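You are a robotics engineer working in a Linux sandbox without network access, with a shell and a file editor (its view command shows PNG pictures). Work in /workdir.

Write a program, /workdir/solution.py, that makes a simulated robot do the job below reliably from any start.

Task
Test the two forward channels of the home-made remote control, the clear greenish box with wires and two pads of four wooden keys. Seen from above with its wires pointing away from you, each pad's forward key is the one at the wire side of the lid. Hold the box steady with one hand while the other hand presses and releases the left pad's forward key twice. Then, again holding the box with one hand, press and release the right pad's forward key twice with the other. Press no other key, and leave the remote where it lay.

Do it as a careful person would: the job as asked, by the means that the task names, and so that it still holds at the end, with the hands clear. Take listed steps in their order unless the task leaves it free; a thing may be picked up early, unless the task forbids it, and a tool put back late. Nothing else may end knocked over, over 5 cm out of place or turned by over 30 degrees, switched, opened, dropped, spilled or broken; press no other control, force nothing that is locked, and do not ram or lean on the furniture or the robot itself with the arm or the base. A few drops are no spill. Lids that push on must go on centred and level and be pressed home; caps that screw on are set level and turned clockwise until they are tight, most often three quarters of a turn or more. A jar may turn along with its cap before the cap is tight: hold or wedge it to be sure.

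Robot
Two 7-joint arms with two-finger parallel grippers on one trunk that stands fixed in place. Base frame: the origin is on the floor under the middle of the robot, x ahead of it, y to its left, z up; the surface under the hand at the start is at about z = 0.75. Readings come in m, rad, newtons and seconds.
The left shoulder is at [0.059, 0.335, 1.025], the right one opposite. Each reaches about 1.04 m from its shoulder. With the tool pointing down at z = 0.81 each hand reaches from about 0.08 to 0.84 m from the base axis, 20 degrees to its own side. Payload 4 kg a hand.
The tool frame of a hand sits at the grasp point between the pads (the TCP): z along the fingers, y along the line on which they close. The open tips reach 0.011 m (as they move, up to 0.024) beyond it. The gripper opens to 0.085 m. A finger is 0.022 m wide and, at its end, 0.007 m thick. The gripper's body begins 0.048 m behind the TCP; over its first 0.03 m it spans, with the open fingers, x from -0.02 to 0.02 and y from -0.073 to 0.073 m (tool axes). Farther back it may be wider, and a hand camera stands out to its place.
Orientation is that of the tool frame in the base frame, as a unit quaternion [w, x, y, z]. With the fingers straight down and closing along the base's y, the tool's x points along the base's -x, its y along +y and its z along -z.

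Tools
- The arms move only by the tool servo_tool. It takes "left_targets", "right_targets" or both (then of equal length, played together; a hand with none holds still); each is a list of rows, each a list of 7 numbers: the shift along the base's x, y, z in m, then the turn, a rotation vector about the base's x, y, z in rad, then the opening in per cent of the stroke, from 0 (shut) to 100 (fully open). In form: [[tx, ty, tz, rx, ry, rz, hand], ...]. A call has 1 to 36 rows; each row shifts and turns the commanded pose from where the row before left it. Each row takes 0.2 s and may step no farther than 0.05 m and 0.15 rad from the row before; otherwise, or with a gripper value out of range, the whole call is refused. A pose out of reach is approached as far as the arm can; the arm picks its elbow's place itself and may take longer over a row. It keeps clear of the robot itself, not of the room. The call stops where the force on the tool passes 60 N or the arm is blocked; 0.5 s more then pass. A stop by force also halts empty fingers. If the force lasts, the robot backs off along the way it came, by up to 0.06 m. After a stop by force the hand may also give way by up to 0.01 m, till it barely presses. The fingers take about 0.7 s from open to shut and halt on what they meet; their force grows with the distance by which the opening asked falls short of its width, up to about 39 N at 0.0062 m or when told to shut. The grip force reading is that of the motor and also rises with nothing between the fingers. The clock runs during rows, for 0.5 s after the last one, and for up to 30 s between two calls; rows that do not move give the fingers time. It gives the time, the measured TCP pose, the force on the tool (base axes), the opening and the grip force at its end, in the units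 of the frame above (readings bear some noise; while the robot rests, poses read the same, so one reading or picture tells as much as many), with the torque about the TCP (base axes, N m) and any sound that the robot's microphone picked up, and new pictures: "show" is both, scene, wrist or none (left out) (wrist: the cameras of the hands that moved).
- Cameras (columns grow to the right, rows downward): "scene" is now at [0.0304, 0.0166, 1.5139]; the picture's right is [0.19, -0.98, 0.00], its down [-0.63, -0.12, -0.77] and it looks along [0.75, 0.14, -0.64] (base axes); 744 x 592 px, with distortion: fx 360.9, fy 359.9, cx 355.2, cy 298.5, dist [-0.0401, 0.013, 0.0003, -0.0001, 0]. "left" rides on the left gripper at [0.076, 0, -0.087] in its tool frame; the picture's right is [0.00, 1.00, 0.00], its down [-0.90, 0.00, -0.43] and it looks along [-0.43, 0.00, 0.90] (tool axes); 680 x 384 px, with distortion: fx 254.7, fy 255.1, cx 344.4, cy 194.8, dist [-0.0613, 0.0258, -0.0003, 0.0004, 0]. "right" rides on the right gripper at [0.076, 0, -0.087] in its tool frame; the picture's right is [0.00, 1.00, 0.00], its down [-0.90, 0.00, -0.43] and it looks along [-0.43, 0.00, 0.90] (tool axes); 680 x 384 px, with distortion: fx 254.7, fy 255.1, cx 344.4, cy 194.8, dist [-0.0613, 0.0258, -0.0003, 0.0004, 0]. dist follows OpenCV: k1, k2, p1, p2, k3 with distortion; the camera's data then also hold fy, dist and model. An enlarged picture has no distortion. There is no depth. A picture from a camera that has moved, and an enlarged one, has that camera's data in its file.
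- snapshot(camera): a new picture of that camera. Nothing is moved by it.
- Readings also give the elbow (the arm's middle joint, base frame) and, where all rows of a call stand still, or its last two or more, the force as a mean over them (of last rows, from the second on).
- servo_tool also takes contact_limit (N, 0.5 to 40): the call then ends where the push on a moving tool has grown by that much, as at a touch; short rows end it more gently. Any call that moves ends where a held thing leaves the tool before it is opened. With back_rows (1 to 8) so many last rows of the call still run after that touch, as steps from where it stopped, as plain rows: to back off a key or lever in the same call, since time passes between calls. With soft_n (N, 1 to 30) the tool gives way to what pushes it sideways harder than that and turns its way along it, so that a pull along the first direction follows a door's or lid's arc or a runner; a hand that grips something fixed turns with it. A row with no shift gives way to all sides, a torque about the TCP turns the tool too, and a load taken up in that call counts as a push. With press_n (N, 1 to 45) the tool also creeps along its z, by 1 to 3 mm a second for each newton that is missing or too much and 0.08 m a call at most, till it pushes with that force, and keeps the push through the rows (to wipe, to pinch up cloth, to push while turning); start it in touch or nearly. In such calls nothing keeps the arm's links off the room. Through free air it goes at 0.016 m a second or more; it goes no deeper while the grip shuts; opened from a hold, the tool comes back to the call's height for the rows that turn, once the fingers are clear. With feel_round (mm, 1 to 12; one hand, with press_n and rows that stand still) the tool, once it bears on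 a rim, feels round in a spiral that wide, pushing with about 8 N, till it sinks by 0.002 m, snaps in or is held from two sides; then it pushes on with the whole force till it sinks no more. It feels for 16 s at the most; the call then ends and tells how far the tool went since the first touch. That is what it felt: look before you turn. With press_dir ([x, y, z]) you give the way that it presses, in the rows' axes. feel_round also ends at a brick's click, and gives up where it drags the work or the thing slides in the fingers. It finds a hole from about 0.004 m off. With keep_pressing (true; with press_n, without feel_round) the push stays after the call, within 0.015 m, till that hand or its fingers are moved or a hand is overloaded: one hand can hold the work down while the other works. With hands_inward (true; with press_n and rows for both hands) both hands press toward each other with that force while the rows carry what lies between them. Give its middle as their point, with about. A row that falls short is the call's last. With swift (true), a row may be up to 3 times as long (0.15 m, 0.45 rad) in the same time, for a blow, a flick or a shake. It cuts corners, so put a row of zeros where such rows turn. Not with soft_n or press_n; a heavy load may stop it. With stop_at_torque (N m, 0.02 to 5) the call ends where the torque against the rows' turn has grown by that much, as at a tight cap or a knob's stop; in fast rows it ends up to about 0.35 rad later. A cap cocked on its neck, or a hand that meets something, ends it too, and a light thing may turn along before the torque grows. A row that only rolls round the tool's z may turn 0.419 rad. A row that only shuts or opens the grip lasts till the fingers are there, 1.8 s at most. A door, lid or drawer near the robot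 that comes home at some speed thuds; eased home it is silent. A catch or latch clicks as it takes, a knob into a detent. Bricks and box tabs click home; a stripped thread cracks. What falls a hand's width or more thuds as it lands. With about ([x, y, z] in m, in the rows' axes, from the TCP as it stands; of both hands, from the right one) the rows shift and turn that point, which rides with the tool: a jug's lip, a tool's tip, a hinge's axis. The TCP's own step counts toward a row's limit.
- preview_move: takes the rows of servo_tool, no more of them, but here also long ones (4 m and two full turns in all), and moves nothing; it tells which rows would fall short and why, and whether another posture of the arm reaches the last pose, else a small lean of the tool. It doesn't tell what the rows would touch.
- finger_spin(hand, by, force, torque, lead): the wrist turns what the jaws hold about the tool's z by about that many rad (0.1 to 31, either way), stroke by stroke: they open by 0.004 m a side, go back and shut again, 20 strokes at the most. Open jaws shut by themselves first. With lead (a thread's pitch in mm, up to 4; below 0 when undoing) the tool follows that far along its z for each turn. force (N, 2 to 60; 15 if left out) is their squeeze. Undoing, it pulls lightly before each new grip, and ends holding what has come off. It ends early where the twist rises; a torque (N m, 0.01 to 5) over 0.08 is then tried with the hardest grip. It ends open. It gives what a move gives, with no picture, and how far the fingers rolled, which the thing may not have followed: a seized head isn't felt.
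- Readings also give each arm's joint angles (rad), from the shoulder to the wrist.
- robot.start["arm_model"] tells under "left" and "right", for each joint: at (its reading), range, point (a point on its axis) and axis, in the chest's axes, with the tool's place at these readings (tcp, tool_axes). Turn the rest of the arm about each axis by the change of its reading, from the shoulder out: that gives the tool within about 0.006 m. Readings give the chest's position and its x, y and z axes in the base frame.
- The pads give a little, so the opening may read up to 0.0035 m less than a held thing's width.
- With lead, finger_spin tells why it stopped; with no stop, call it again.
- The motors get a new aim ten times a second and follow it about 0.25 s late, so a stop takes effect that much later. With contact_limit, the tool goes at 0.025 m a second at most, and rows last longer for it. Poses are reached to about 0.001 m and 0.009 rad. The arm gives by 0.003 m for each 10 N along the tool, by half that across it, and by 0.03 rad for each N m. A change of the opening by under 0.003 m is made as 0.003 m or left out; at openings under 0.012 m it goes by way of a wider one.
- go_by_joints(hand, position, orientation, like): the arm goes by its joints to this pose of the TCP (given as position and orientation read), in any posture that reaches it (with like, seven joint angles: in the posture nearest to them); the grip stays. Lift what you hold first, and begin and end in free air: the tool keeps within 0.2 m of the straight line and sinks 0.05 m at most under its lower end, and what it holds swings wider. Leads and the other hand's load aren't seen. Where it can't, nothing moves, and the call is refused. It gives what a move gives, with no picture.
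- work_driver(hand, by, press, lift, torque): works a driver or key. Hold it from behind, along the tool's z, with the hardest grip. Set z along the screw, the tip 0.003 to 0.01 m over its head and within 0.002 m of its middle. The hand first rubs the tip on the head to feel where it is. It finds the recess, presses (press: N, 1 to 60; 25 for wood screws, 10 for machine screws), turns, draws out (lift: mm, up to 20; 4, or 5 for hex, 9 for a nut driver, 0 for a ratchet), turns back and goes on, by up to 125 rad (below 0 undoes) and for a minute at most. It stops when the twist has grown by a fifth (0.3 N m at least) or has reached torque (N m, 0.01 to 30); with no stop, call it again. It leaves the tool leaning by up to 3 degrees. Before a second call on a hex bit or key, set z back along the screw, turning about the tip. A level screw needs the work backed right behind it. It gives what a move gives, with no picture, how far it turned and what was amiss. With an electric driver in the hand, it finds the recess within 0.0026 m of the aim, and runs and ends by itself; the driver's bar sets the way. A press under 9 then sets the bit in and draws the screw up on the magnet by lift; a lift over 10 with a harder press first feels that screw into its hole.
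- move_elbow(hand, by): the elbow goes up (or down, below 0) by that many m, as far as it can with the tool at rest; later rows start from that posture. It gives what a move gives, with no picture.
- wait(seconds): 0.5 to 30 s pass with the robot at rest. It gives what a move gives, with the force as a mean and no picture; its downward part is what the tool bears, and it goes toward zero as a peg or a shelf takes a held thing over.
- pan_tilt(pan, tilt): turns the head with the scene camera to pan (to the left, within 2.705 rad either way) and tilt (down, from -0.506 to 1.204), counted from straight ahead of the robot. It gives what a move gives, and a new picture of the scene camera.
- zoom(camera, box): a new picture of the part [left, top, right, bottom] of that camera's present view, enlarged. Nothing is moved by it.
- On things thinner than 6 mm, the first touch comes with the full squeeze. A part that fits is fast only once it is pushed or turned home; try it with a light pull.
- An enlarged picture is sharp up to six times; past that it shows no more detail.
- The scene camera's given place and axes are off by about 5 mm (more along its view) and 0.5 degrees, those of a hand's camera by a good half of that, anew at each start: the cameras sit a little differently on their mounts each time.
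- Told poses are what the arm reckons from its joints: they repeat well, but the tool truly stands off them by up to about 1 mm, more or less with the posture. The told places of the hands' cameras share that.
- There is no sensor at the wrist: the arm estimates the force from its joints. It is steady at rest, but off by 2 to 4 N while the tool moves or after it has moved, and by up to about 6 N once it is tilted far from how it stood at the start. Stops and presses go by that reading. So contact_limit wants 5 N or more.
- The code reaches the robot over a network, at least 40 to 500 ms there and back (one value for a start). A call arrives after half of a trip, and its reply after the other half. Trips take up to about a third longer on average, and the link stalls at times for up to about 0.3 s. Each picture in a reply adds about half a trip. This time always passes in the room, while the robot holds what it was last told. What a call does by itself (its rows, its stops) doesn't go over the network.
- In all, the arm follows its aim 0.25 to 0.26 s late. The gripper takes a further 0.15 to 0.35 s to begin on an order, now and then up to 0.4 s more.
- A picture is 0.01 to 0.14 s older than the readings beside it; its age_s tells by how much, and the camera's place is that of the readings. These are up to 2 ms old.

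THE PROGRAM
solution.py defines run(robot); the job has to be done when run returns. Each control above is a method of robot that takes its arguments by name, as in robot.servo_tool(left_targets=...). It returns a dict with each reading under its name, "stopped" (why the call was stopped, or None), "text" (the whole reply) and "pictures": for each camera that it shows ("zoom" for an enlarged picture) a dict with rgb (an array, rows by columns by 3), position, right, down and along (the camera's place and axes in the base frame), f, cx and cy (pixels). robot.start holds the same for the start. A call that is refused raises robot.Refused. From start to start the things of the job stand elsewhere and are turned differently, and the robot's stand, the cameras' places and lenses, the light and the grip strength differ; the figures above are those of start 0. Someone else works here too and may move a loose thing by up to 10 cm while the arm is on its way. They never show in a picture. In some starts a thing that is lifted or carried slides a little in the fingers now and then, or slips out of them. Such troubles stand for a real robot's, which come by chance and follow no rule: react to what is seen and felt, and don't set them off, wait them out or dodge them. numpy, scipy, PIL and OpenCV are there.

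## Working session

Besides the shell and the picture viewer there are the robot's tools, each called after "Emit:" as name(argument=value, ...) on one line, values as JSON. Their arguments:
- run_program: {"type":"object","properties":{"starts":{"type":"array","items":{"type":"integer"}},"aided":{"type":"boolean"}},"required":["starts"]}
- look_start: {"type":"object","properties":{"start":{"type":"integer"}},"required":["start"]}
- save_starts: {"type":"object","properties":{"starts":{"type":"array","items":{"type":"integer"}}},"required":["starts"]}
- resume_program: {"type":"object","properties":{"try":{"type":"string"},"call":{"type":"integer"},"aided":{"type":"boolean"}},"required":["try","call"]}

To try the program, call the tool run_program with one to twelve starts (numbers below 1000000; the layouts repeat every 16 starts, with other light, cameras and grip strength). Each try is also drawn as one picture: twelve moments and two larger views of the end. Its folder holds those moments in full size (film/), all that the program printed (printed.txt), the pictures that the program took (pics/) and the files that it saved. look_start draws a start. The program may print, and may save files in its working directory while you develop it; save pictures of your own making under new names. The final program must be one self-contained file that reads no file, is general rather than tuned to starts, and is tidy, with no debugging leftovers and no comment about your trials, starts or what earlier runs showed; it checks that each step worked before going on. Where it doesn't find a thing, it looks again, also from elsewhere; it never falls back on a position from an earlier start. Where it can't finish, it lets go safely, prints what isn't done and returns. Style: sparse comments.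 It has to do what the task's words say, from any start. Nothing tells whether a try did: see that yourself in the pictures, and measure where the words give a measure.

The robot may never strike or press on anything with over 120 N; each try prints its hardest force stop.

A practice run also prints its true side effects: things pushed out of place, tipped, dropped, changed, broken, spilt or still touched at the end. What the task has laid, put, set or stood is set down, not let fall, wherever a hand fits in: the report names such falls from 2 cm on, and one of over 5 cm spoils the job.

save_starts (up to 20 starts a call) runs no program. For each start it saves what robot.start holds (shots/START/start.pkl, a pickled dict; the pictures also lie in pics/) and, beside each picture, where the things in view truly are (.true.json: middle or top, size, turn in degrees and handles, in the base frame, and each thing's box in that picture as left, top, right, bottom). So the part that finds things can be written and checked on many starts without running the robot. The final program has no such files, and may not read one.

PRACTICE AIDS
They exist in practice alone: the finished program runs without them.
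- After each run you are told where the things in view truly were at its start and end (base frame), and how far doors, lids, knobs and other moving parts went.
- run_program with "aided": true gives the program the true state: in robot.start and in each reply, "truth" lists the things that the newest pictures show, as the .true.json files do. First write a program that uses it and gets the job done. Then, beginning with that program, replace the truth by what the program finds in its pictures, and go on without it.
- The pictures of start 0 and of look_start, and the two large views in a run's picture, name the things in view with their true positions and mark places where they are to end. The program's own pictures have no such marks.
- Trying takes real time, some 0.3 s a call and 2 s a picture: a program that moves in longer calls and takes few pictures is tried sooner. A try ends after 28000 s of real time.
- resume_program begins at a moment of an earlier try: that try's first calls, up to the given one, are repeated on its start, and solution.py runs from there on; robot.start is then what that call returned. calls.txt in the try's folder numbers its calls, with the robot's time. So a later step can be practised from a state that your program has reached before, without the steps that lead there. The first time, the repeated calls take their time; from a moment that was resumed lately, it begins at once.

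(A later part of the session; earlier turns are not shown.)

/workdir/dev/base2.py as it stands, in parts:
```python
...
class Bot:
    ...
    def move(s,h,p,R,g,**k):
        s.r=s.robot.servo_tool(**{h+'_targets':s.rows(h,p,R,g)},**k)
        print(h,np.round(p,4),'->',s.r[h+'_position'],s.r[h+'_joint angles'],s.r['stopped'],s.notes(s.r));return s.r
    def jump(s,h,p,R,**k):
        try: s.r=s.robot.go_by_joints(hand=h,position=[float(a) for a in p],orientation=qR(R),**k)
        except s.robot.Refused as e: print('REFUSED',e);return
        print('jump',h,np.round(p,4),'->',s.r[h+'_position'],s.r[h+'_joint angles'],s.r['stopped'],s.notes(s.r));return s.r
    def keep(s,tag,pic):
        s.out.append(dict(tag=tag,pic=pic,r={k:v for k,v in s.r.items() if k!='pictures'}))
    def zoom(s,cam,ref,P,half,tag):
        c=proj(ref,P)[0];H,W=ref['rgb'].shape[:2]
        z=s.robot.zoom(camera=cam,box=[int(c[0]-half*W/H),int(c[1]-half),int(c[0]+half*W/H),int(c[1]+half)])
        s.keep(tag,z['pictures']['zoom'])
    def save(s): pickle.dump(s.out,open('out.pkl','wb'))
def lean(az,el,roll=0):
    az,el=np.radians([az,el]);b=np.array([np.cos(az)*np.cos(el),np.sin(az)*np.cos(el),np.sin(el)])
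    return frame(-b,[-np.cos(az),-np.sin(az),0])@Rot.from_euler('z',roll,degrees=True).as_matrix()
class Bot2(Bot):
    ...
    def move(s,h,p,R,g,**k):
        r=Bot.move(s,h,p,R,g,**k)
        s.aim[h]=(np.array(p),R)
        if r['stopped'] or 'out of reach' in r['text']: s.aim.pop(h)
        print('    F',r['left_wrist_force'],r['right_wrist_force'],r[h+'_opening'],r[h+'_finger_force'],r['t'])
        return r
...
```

```bash
cd /workdir; cut -c1-230 runs/006_start0/printed.txt | sed 's/ pad//g; s/ motor//g'
```

```text
jump left [0.58 0.33 0.98] -> [0.5802, 0.3298, 0.98] [-0.002, 0.337, 0.002, 1.733, -0.005, 0.724, 0.01] None []
jump right [ 0.58 -0.33  0.98] -> [0.5797, -0.33, 0.9802] [-0.014, 0.335, -0.014, 1.738, 0.007, 0.717, -0.002] None []
left [ 0.7396 -0.0565  0.8729] -> [0.7396, -0.0553, 0.8733] [-0.075, 1.274, -0.892, 0.925, -0.035, 0.757, 1.309] None ["left joints allow a turn about the tool's z of: [2.094, -4.887]"]
    F [0.6, -2.3, 0.4] [0.8, 0.9, 1.7] 0.0851 0.0 22.4
left [ 0.7396 -0.0565  0.7729] -> [0.7399, -0.0551, 0.7735] [-0.075, 1.438, -0.899, 0.913, -0.016, 0.668, 1.424] None ["left joints allow a turn about the tool's z of: [2.094, -4.887]"]
    F [0.2, -3.2, 1.4] [0.7, 0.9, 1.7] 0.0851 0.0 27.5
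left [ 0.7396 -0.0565  0.7729] -> [0.7404, -0.0562, 0.7738] [-0.07, 1.442, -0.899, 0.897, -0.014, 0.684, 1.428] None ["left joints allow a turn about the tool's z of: [2.094, -4.887]"]
    F [0.0, -2.6, 3.2] [0.7, 0.8, 1.7] 0.0715 18.8 30.5
left [ 0.7396 -0.0565  0.7729] -> [0.7403, -0.0561, 0.7738] [-0.07, 1.442, -0.899, 0.899, -0.014, 0.682, 1.428] None ["left joints allow a turn about the tool's z of: [2.094, -4.887]"]
    F [0.2, -2.5, 3.3] [0.7, 0.9, 1.7] 0.0715 19.0 31.6
right [ 0.6729 -0.1591  0.8839] -> [0.6736, -0.1589, 0.8843] [0.154, 0.628, -0.127, 1.761, 0.051, 0.15, 0.061] None ["right joints allow a turn about the tool's z of: [4.363, -4.014]"]
    F [-0.4, -2.5, 3.7] [-0.4, 2.8, 2.0] 0.0 29.5 34.2
right [ 0.7268 -0.1395  0.808 ] -> [0.7284, -0.1394, 0.8081] [0.192, 0.855, -0.096, 1.59, 0.054, 0.093, 0.058] None ["right joints allow a turn about the tool's z of: [4.363, -4.189]"]
    F [-0.2, -2.5, 3.8] [0.7, 2.3, 2.2] 0.0 29.7 35.8
37.1 4.0 [ 1.1 -0.2  3.9] [-0.6, 1.2, 2.4] [] None
38.8 3.3 [ 1.1 -0.2  4. ] [-0.7, 1.2, 2.4] [] None
40.6 2.6 [ 0.8 -0.1  3. ] [0.3, 0.9, 2.0] [] None
42.3 1.9 [0.8 0.  1.9] [0.4, 1.8, 2.7] [] None
44.1 1.2 [ 0.7 -0.1  1. ] [0.5, 1.7, 2.9] [] None
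45.9 0.5 [0.9 0.  0.7] [0.7, 1.1, 3.9] [('left forward key', 0.0003)] None
47.7 -0.2 [ 0.6 -0.2  0.4] [0.5, 0.8, 4.2] [('left forward key', 0.0007), ('near gear flag', 127.4)] None
49.4 -0.9 [ 0.8  0.  -0.2] [0.6, 0.8, 4.5] [('left forward key', 0.0013), ('near gear flag', 1131.6)] click, click
51.2 -1.6 [ 0.8 -0.1 -0.4] [0.6, 0.8, 5.3] [('left forward key', 0.0015), ('near gear flag', 2124.3)] None
52.9 -2.3 [ 0.8 -0.1 -0.5] [0.1, 0.6, 7.0] [('left forward key', 0.0015), ('near gear flag', 3134.2)] None
54.7 -3.0 [ 0.8 -0.1 -0.5] [0.2, 0.7, 7.0] [('left forward key', 0.0015), ('near gear flag', 4138.3)] None
56.5 -3.7 [ 0.8  0.  -0.6] [-0.5, 0.5, 8.4] [('left forward key', 0.0015), ('near gear flag', 5176.7)] None
58.3 -4.4 [ 0.9  0.  -0.7] [-1.1, 0.2, 9.6] [('left forward key', 0.0015), ('near gear flag', 6186.6)] None
60.0 -5.1 [ 1.   0.  -0.7] [-1.0, 0.2, 9.5] [('left forward key', 0.0015), ('near gear flag', 7185.0)] None
61.8 -5.8 [ 1.1  0.1 -0.7] [-1.9, 0.0, 10.9] [('left forward key', 0.0015), ('near gear flag', 8189.2)] None
63.5 -5.1 [ 1.3  0.2 -0.7] [-1.2, 0.2, 9.8] [('left forward key', 0.0015), ('near gear flag', 9181.9)] None
65.3 -4.4 [ 1.3  0.1 -0.8] [-1.0, 0.2, 9.6] [('left forward key', 0.0015), ('near gear flag', 10186.0)] None
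67.0 -3.7 [ 1.2  0.2 -0.7] [0.8, 0.6, 7.9] [('left forward key', 0.0015), ('near gear flag', 11184.5)] None
68.8 -3.0 [ 1.2  0.2 -0.6] [0.2, 0.4, 7.0] [('left forward key', 0.0015), ('near gear flag', 12182.9)] None
70.5 -2.3 [ 1.2  0.2 -0.6] [0.1, 0.5, 7.0] [('left forward key', 0.0015), ('near gear flag', 13181.3)] None
72.3 -1.6 [ 1.1  0.2 -0.5] [0.8, 0.6, 5.8] [('left forward key', 0.0015), ('near gear flag', 14185.4)] None
74.1 -0.9 [ 0.9  0.1 -0.4] [0.9, 0.7, 4.3] [('left forward key', 0.0014), ('near gear flag', 15189.5)] None
75.8 -0.2 [0.8 0.3 0.1] [0.6, 0.9, 3.9] [('left forward key', 0.0007), ('near gear flag', 16182.2)] None
77.5 0.5 [0.7 0.3 0.4] [0.6, 0.8, 3.6] [('left forward key', 0.0005), ('near gear flag', 16970.4)] None
79.3 1.2 [0.7 0.2 1. ] [0.6, 0.8, 3.2] [('near gear flag', 16970.4)] None
81.1 1.9 [0.6 0.2 2.1] [0.7, 0.6, 2.3] [('near gear flag', 16970.4)] None
82.8 2.6 [0.6 0.2 3.2] [0.0, 1.3, 2.2] [('near gear flag', 16970.4)] None
84.5 3.3 [0.6 0.2 3.1] [-0.1, 1.2, 2.3] [('near gear flag', 16970.4)] None
86.3 4.0 [0.5 0.4 4.4] [0.8, 1.8, 1.9] [('near gear flag', 16970.4)] None
88.5 -4.0 [ 0.9  0.3 -0.8] [0.0, 0.7, 7.7] [('left forward key', 0.0015), ('near gear flag', 17448.0)] click, click
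90.2 -4.0 [ 1.   0.3 -0.8] [0.2, 0.7, 7.6] [('left forward key', 0.0015), ('near gear flag', 18440.7)] None
92.2 4.0 [0.4 0.3 4.2] [1.0, 1.8, 2.3] [('near gear flag', 19223.1)] None
93.9 4.0 [0.5 0.3 4.2] [1.0, 1.8, 2.3] [('near gear flag', 19223.1)] None
96.7 -6.0 [ 0.9  0.4 -0.8] [-1.2, 0.7, 8.4] [('left forward key', 0.0015), ('near gear flag', 19868.5)] click, click
98.5 -6.0 [ 1.   0.5 -0.8] [-0.8, 0.9, 8.3] [('left forward key', 0.0015), ('near gear flag', 20878.3)] None
101.0 4.0 [ 0.5 -0.4  4.1] [0.7, 2.2, 1.4] [('near gear flag', 21894.6)] None
102.8 4.0 [ 0.5 -0.3  4.1] [0.7, 2.2, 1.3] [('near gear flag', 21894.6)] None
105.3 -8.0 [ 1.4  0.  -0.9] [-2.8, 0.5, 11.2] [('left forward key', 0.0015), ('near gear flag', 22536.6)] click, click
107.1 -8.0 [ 1.6  0.1 -0.9] [-2.4, 0.6, 11.0] [('left forward key', 0.0015), ('near gear flag', 23535.0)] None
109.4 4.0 [0.4 0.  4.1] [1.0, 1.7, 1.6] [('near gear flag', 24481.6)] None
111.2 4.0 [0.5 0.  4.1] [1.1, 1.7, 1.7] [('near gear flag', 24481.6)] None
right [ 0.6729 -0.1591  0.8839] -> [0.6729, -0.1592, 0.8837] [0.154, 0.628, -0.127, 1.765, 0.051, 0.147, 0.061] None ["right joints allow a turn about the tool's z of: [4.363, -4.014]"]
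    F [-0.1, -2.3, 4.4] [2.2, 2.3, 1.5] 0.0 30.1 113.3
right [ 0.6897 -0.1367  0.8784] -> [0.6905, -0.1375, 0.8792] [-0.319, 0.888, -0.642, 1.496, -0.213, 0.48, 0.15] None ["right joints allow a turn about the tool's z of: [3.84, -3.84]"]
    F [-0.2, -2.7, 4.5] [0.3, 1.9, 1.1] 0.0 29.9 115.6
right [ 0.7218 -0.0811  0.8078] -> [0.7229, -0.081, 0.8078] [-0.164, 1.056, -0.581, 1.37, -0.199, 0.393, 0.129] None ["right joints allow a turn about the tool's z of: [3.84, -3.84]"]
    F [-0.2, -3.2, 4.2] [0.9, 1.8, 2.2] 0.0 29.9 117.1
118.4 4.0 [0.2 0.1 4.2] [-0.1, 1.5, 2.2] [('near gear flag', 24481.6)] None
120.2 3.3 [0.4 0.1 3.3] [0.8, 1.8, 2.5] [('near gear flag', 24481.6)] None
121.9 2.6 [0.4 0.1 3.4] [0.8, 1.7, 2.6] [('near gear flag', 24481.6)] None
123.7 1.9 [ 0.3 -0.2  2.4] [0.4, 1.7, 2.3] [('near gear flag', 24481.6)] None
125.4 1.2 [0.3 0.1 1.6] [0.2, 2.2, 2.5] [('near gear flag', 24481.6)] None
127.2 0.5 [0.1 0.2 0.8] [1.1, 1.7, 2.8] [('near gear flag', 24481.6)] None
129.0 -0.2 [0.1 0.2 0.9] [1.1, 1.7, 2.8] [('near gear flag', 24481.6)] None
130.7 -0.9 [ 0.1 -0.2 -0.4] [1.0, 1.2, 3.0] [('near gear flag', 24481.6)] None
132.5 -1.6 [ 1.  -0.1 -0.8] [1.0, 2.0, 3.6] [('right forward key', 0.0004), ('near gear flag', 24481.6)] None
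134.2 -2.3 [ 0.8 -0.1 -1.7] [0.6, 1.8, 3.9] [('right forward key', 0.001), ('near gear flag', 24481.6), ('far gear flag', 301.1)] click, click
136.0 -3.0 [ 0.8 -0.2 -2.1] [0.4, 1.6, 4.2] [('right forward key', 0.0014), ('near gear flag', 24481.6), ('far gear flag', 1299.4)] None
137.7 -3.7 [ 0.7 -0.2 -2.3] [0.7, 2.0, 5.0] [('right forward key', 0.0015), ('near gear flag', 24481.6), ('far gear flag', 2297.7)] None
139.5 -4.4 [ 0.7 -0.2 -2.6] [0.4, 1.7, 6.3] [('right forward key', 0.0015), ('near gear flag', 24481.6), ('far gear flag', 3296.0)] None
141.2 -5.1 [ 0.7 -0.2 -2.6] [0.3, 2.0, 6.3] [('right forward key', 0.0015), ('near gear flag', 24481.6), ('far gear flag', 4305.7)] None
143.0 -5.8 [ 0.7 -0.2 -3. ] [-0.1, 1.7, 7.5] [('right forward key', 0.0015), ('near gear flag', 24481.6), ('far gear flag', 5321.1)] None
144.8 -5.1 [ 0.8 -0.2 -2.9] [0.0, 1.5, 7.1] [('right forward key', 0.0015), ('near gear flag', 24481.6), ('far gear flag', 6325.1)] None
146.5 -4.4 [ 0.8 -0.1 -2.6] [0.6, 1.9, 5.8] [('right forward key', 0.0015), ('near gear flag', 24481.6), ('far gear flag', 7323.3)] None
148.3 -3.7 [ 0.8 -0.1 -2.5] [0.6, 1.7, 5.6] [('right forward key', 0.0015), ('near gear flag', 24481.6), ('far gear flag', 8321.6)] None
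150.0 -3.0 [ 0.6 -0.2 -2.1] [1.1, 2.0, 4.2] [('right forward key', 0.0015), ('near gear flag', 24481.6), ('far gear flag', 9325.6)] None
151.8 -2.3 [ 0.5 -0.2 -1.6] [0.9, 1.9, 3.9] [('right forward key', 0.0011), ('near gear flag', 24481.6), ('far gear flag', 10323.9)] None
153.5 -1.6 [ 0.6 -0.2 -1.2] [0.8, 1.8, 3.7] [('right forward key', 0.0007), ('near gear flag', 24481.6), ('far gear flag', 11327.8)] None
155.3 -0.9 [ 0.3 -0.6 -0.3] [1.2, 1.8, 3.0] [('near gear flag', 24481.6), ('far gear flag', 12038.2)] None
157.1 -0.2 [ 0.5 -0.5 -0.2] [1.3, 1.9, 2.8] [('near gear flag', 24481.6), ('far gear flag', 12038.2)] None
158.8 0.5 [ 0.3 -0.2  0.9] [0.4, 1.8, 2.1] [('near gear flag', 24481.6), ('far gear flag', 12038.2)] None
160.6 1.2 [ 0.1 -0.3  1.8] [-0.2, 2.8, 1.1] [('near gear flag', 24481.6), ('far gear flag', 12038.2)] None
162.3 1.9 [ 0.1 -0.3  1.7] [-0.2, 2.7, 1.2] [('near gear flag', 24481.6), ('far gear flag', 12038.2)] None
164.1 2.6 [ 0.3 -0.4  3.2] [-0.5, 2.1, 1.3] [('near gear flag', 24481.6), ('far gear flag', 12038.2)] None
165.8 3.3 [ 1.2 -0.2  4. ] [-0.8, 1.7, 1.3] [('near gear flag', 24481.6), ('far gear flag', 12038.2)] None
167.6 4.0 [ 1.2 -0.3  3.9] [-0.9, 1.7, 1.3] [('near gear flag', 24481.6), ('far gear flag', 12038.2)] None
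169.8 -4.0 [ 0.9 -0.  -2.5] [0.4, 2.3, 5.2] [('right forward key', 0.0015), ('near gear flag', 24481.6), ('far gear flag', 12464.5)] click, click
171.6 -4.0 [ 0.8 -0.1 -2.5] [0.5, 2.5, 5.3] [('right forward key', 0.0015), ('near gear flag', 24481.6), ('far gear flag', 13474.1)] None
173.5 4.0 [0.3 0.4 4.3] [-0.1, 2.1, 1.0] [('near gear flag', 24481.6), ('far gear flag', 14202.8)] None
175.3 4.0 [0.4 0.4 4.3] [-0.1, 2.1, 1.1] [('near gear flag', 24481.6), ('far gear flag', 14202.8)] None
178.0 -6.0 [ 1.2  0.6 -2.6] [-0.8, 1.1, 6.0] [('right forward key', 0.0015), ('near gear flag', 24481.6), ('far gear flag', 14745.5)] click, click
179.8 -6.0 [ 1.3  0.6 -2.6] [-0.6, 1.1, 5.9] [('right forward key', 0.0015), ('near gear flag', 24481.6), ('far gear flag', 15749.4)] None
182.3 4.0 [ 0.2 -0.   4.2] [0.4, 2.4, 1.0] [('near gear flag', 24481.6), ('far gear flag', 16651.5)] None
184.1 4.0 [ 0.2 -0.   4.1] [0.5, 2.4, 1.1] [('near gear flag', 24481.6), ('far gear flag', 16651.5)] None
186.7 -8.0 [ 0.6  0.1 -3.3] [-1.3, -0.2, 8.1] [('right forward key', 0.0015), ('near gear flag', 24481.6), ('far gear flag', 17262.6)] click, click
188.4 -8.0 [ 0.8  0.2 -3.3] [-1.1, 0.0, 8.0] [('right forward key', 0.0015), ('near gear flag', 24481.6), ('far gear flag', 18260.8)] None
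190.8 4.0 [0.4 0.2 4.6] [0.4, 2.2, -0.6] [('near gear flag', 24481.6), ('far gear flag', 19157.1)] None
192.6 4.0 [0.5 0.2 4.7] [0.3, 2.1, -0.5] [('near gear flag', 24481.6), ('far gear flag', 19157.1)] None
right [ 0.6897 -0.1367  0.8784] -> [0.69, -0.1366, 0.8793] [-0.318, 0.887, -0.641, 1.497, -0.218, 0.478, 0.154] None ["right joints allow a turn about the tool's z of: [3.84, -3.84]"]
    F [0.1, -2.2, 4.5] [0.8, 2.2, 1.9] 0.0 30.4 194.7
left [ 0.7396 -0.0565  0.7729] -> [0.7398, -0.0559, 0.7733] [-0.068, 1.443, -0.899, 0.892, -0.016, 0.691, 1.424] None ["left joints allow a turn about the tool's z of: [2.094, -4.887]"]
    F [-0.4, -2.6, 1.0] [0.8, 2.2, 1.8] 0.0851 0.0 196.2
left [ 0.7396 -0.0565  0.8729] -> [0.7394, -0.056, 0.8725] [-0.068, 1.274, -0.885, 0.911, -0.033, 0.773, 1.307] None ["left joints allow a turn about the tool's z of: [2.094, -4.887]"]
    F [0.6, -0.1, -0.4] [0.8, 2.2, 1.8] 0.0851 0.0 197.7
```

```bash
cd /workdir; cat dev/base2.py - > solution.py <<'E'
def run(robot):
    b=Bot2(robot)
    tr={t['name']:t for t in robot.start['truth']}
    def truth(r):
        for t in r['truth']: tr[t['name']]=t
        return dict(tr)
    like=[0,0.4,0,1.9,0,0.5,0]
    b.jump('left',[0.58,0.36,0.98],lean(180,65),like=like)
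    b.jump('right',[0.58,-0.36,0.98],lean(180,65),like=like)
    b.r=r=robot.pan_tilt(pan=0,tilt=0.75);ref=r['pictures']['scene'];b.keep('scene',ref);b.out[-1]['truth']=truth(r)
    c=np.array(tr['remote control']['centre'])
    b.zoom('scene',ref,[0.8,0,0.76],95,'wide');b.out[-1]['truth']=truth(r)
    b.zoom('scene',ref,c,45,'near');b.out[-1]['truth']=truth(r)
    for h in('left','right'):
        z=robot.zoom(camera=h,box=[180,170,510,356]);b.keep('fingers_'+h,z['pictures']['zoom'])
    rng=np.random.default_rng(int(c[0]*1e4))
    for h,sy in(('left',1),('right',-1)):
        az=np.degrees(np.arctan2(sy*.335-c[1],0.059-c[0]))
        for D,el,roll in((0.22,45,0),(0.16,rng.uniform(35,55),rng.uniform(-60,60))):
            c=np.array(tr['remote control']['centre'])
            R=lean(az,el,roll);p=c+[0,0,.015]-R@(np.array([.076,0,-.087])+D*np.array([-.43,0,.9]))
            p[2]=max(p[2],0.835)
            r=b.move(h,p,R,100,show='wrist');b.keep('raw_'+h,r['pictures'][h]);b.out[-1]['truth']=truth(r)
            c=np.array(tr['remote control']['centre'])
            b.zoom(h,r['pictures'][h],c+[0,0,.015],19/D,'box_'+h);b.out[-1]['truth']=truth(r)
        z=robot.zoom(camera=h,box=[180,170,510,356]);b.keep('fingers_'+h,z['pictures']['zoom'])
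        b.move(h,[0.58,sy*0.36,0.98],lean(180,65),100)
    b.save()
E
```

```text
(no output)
```

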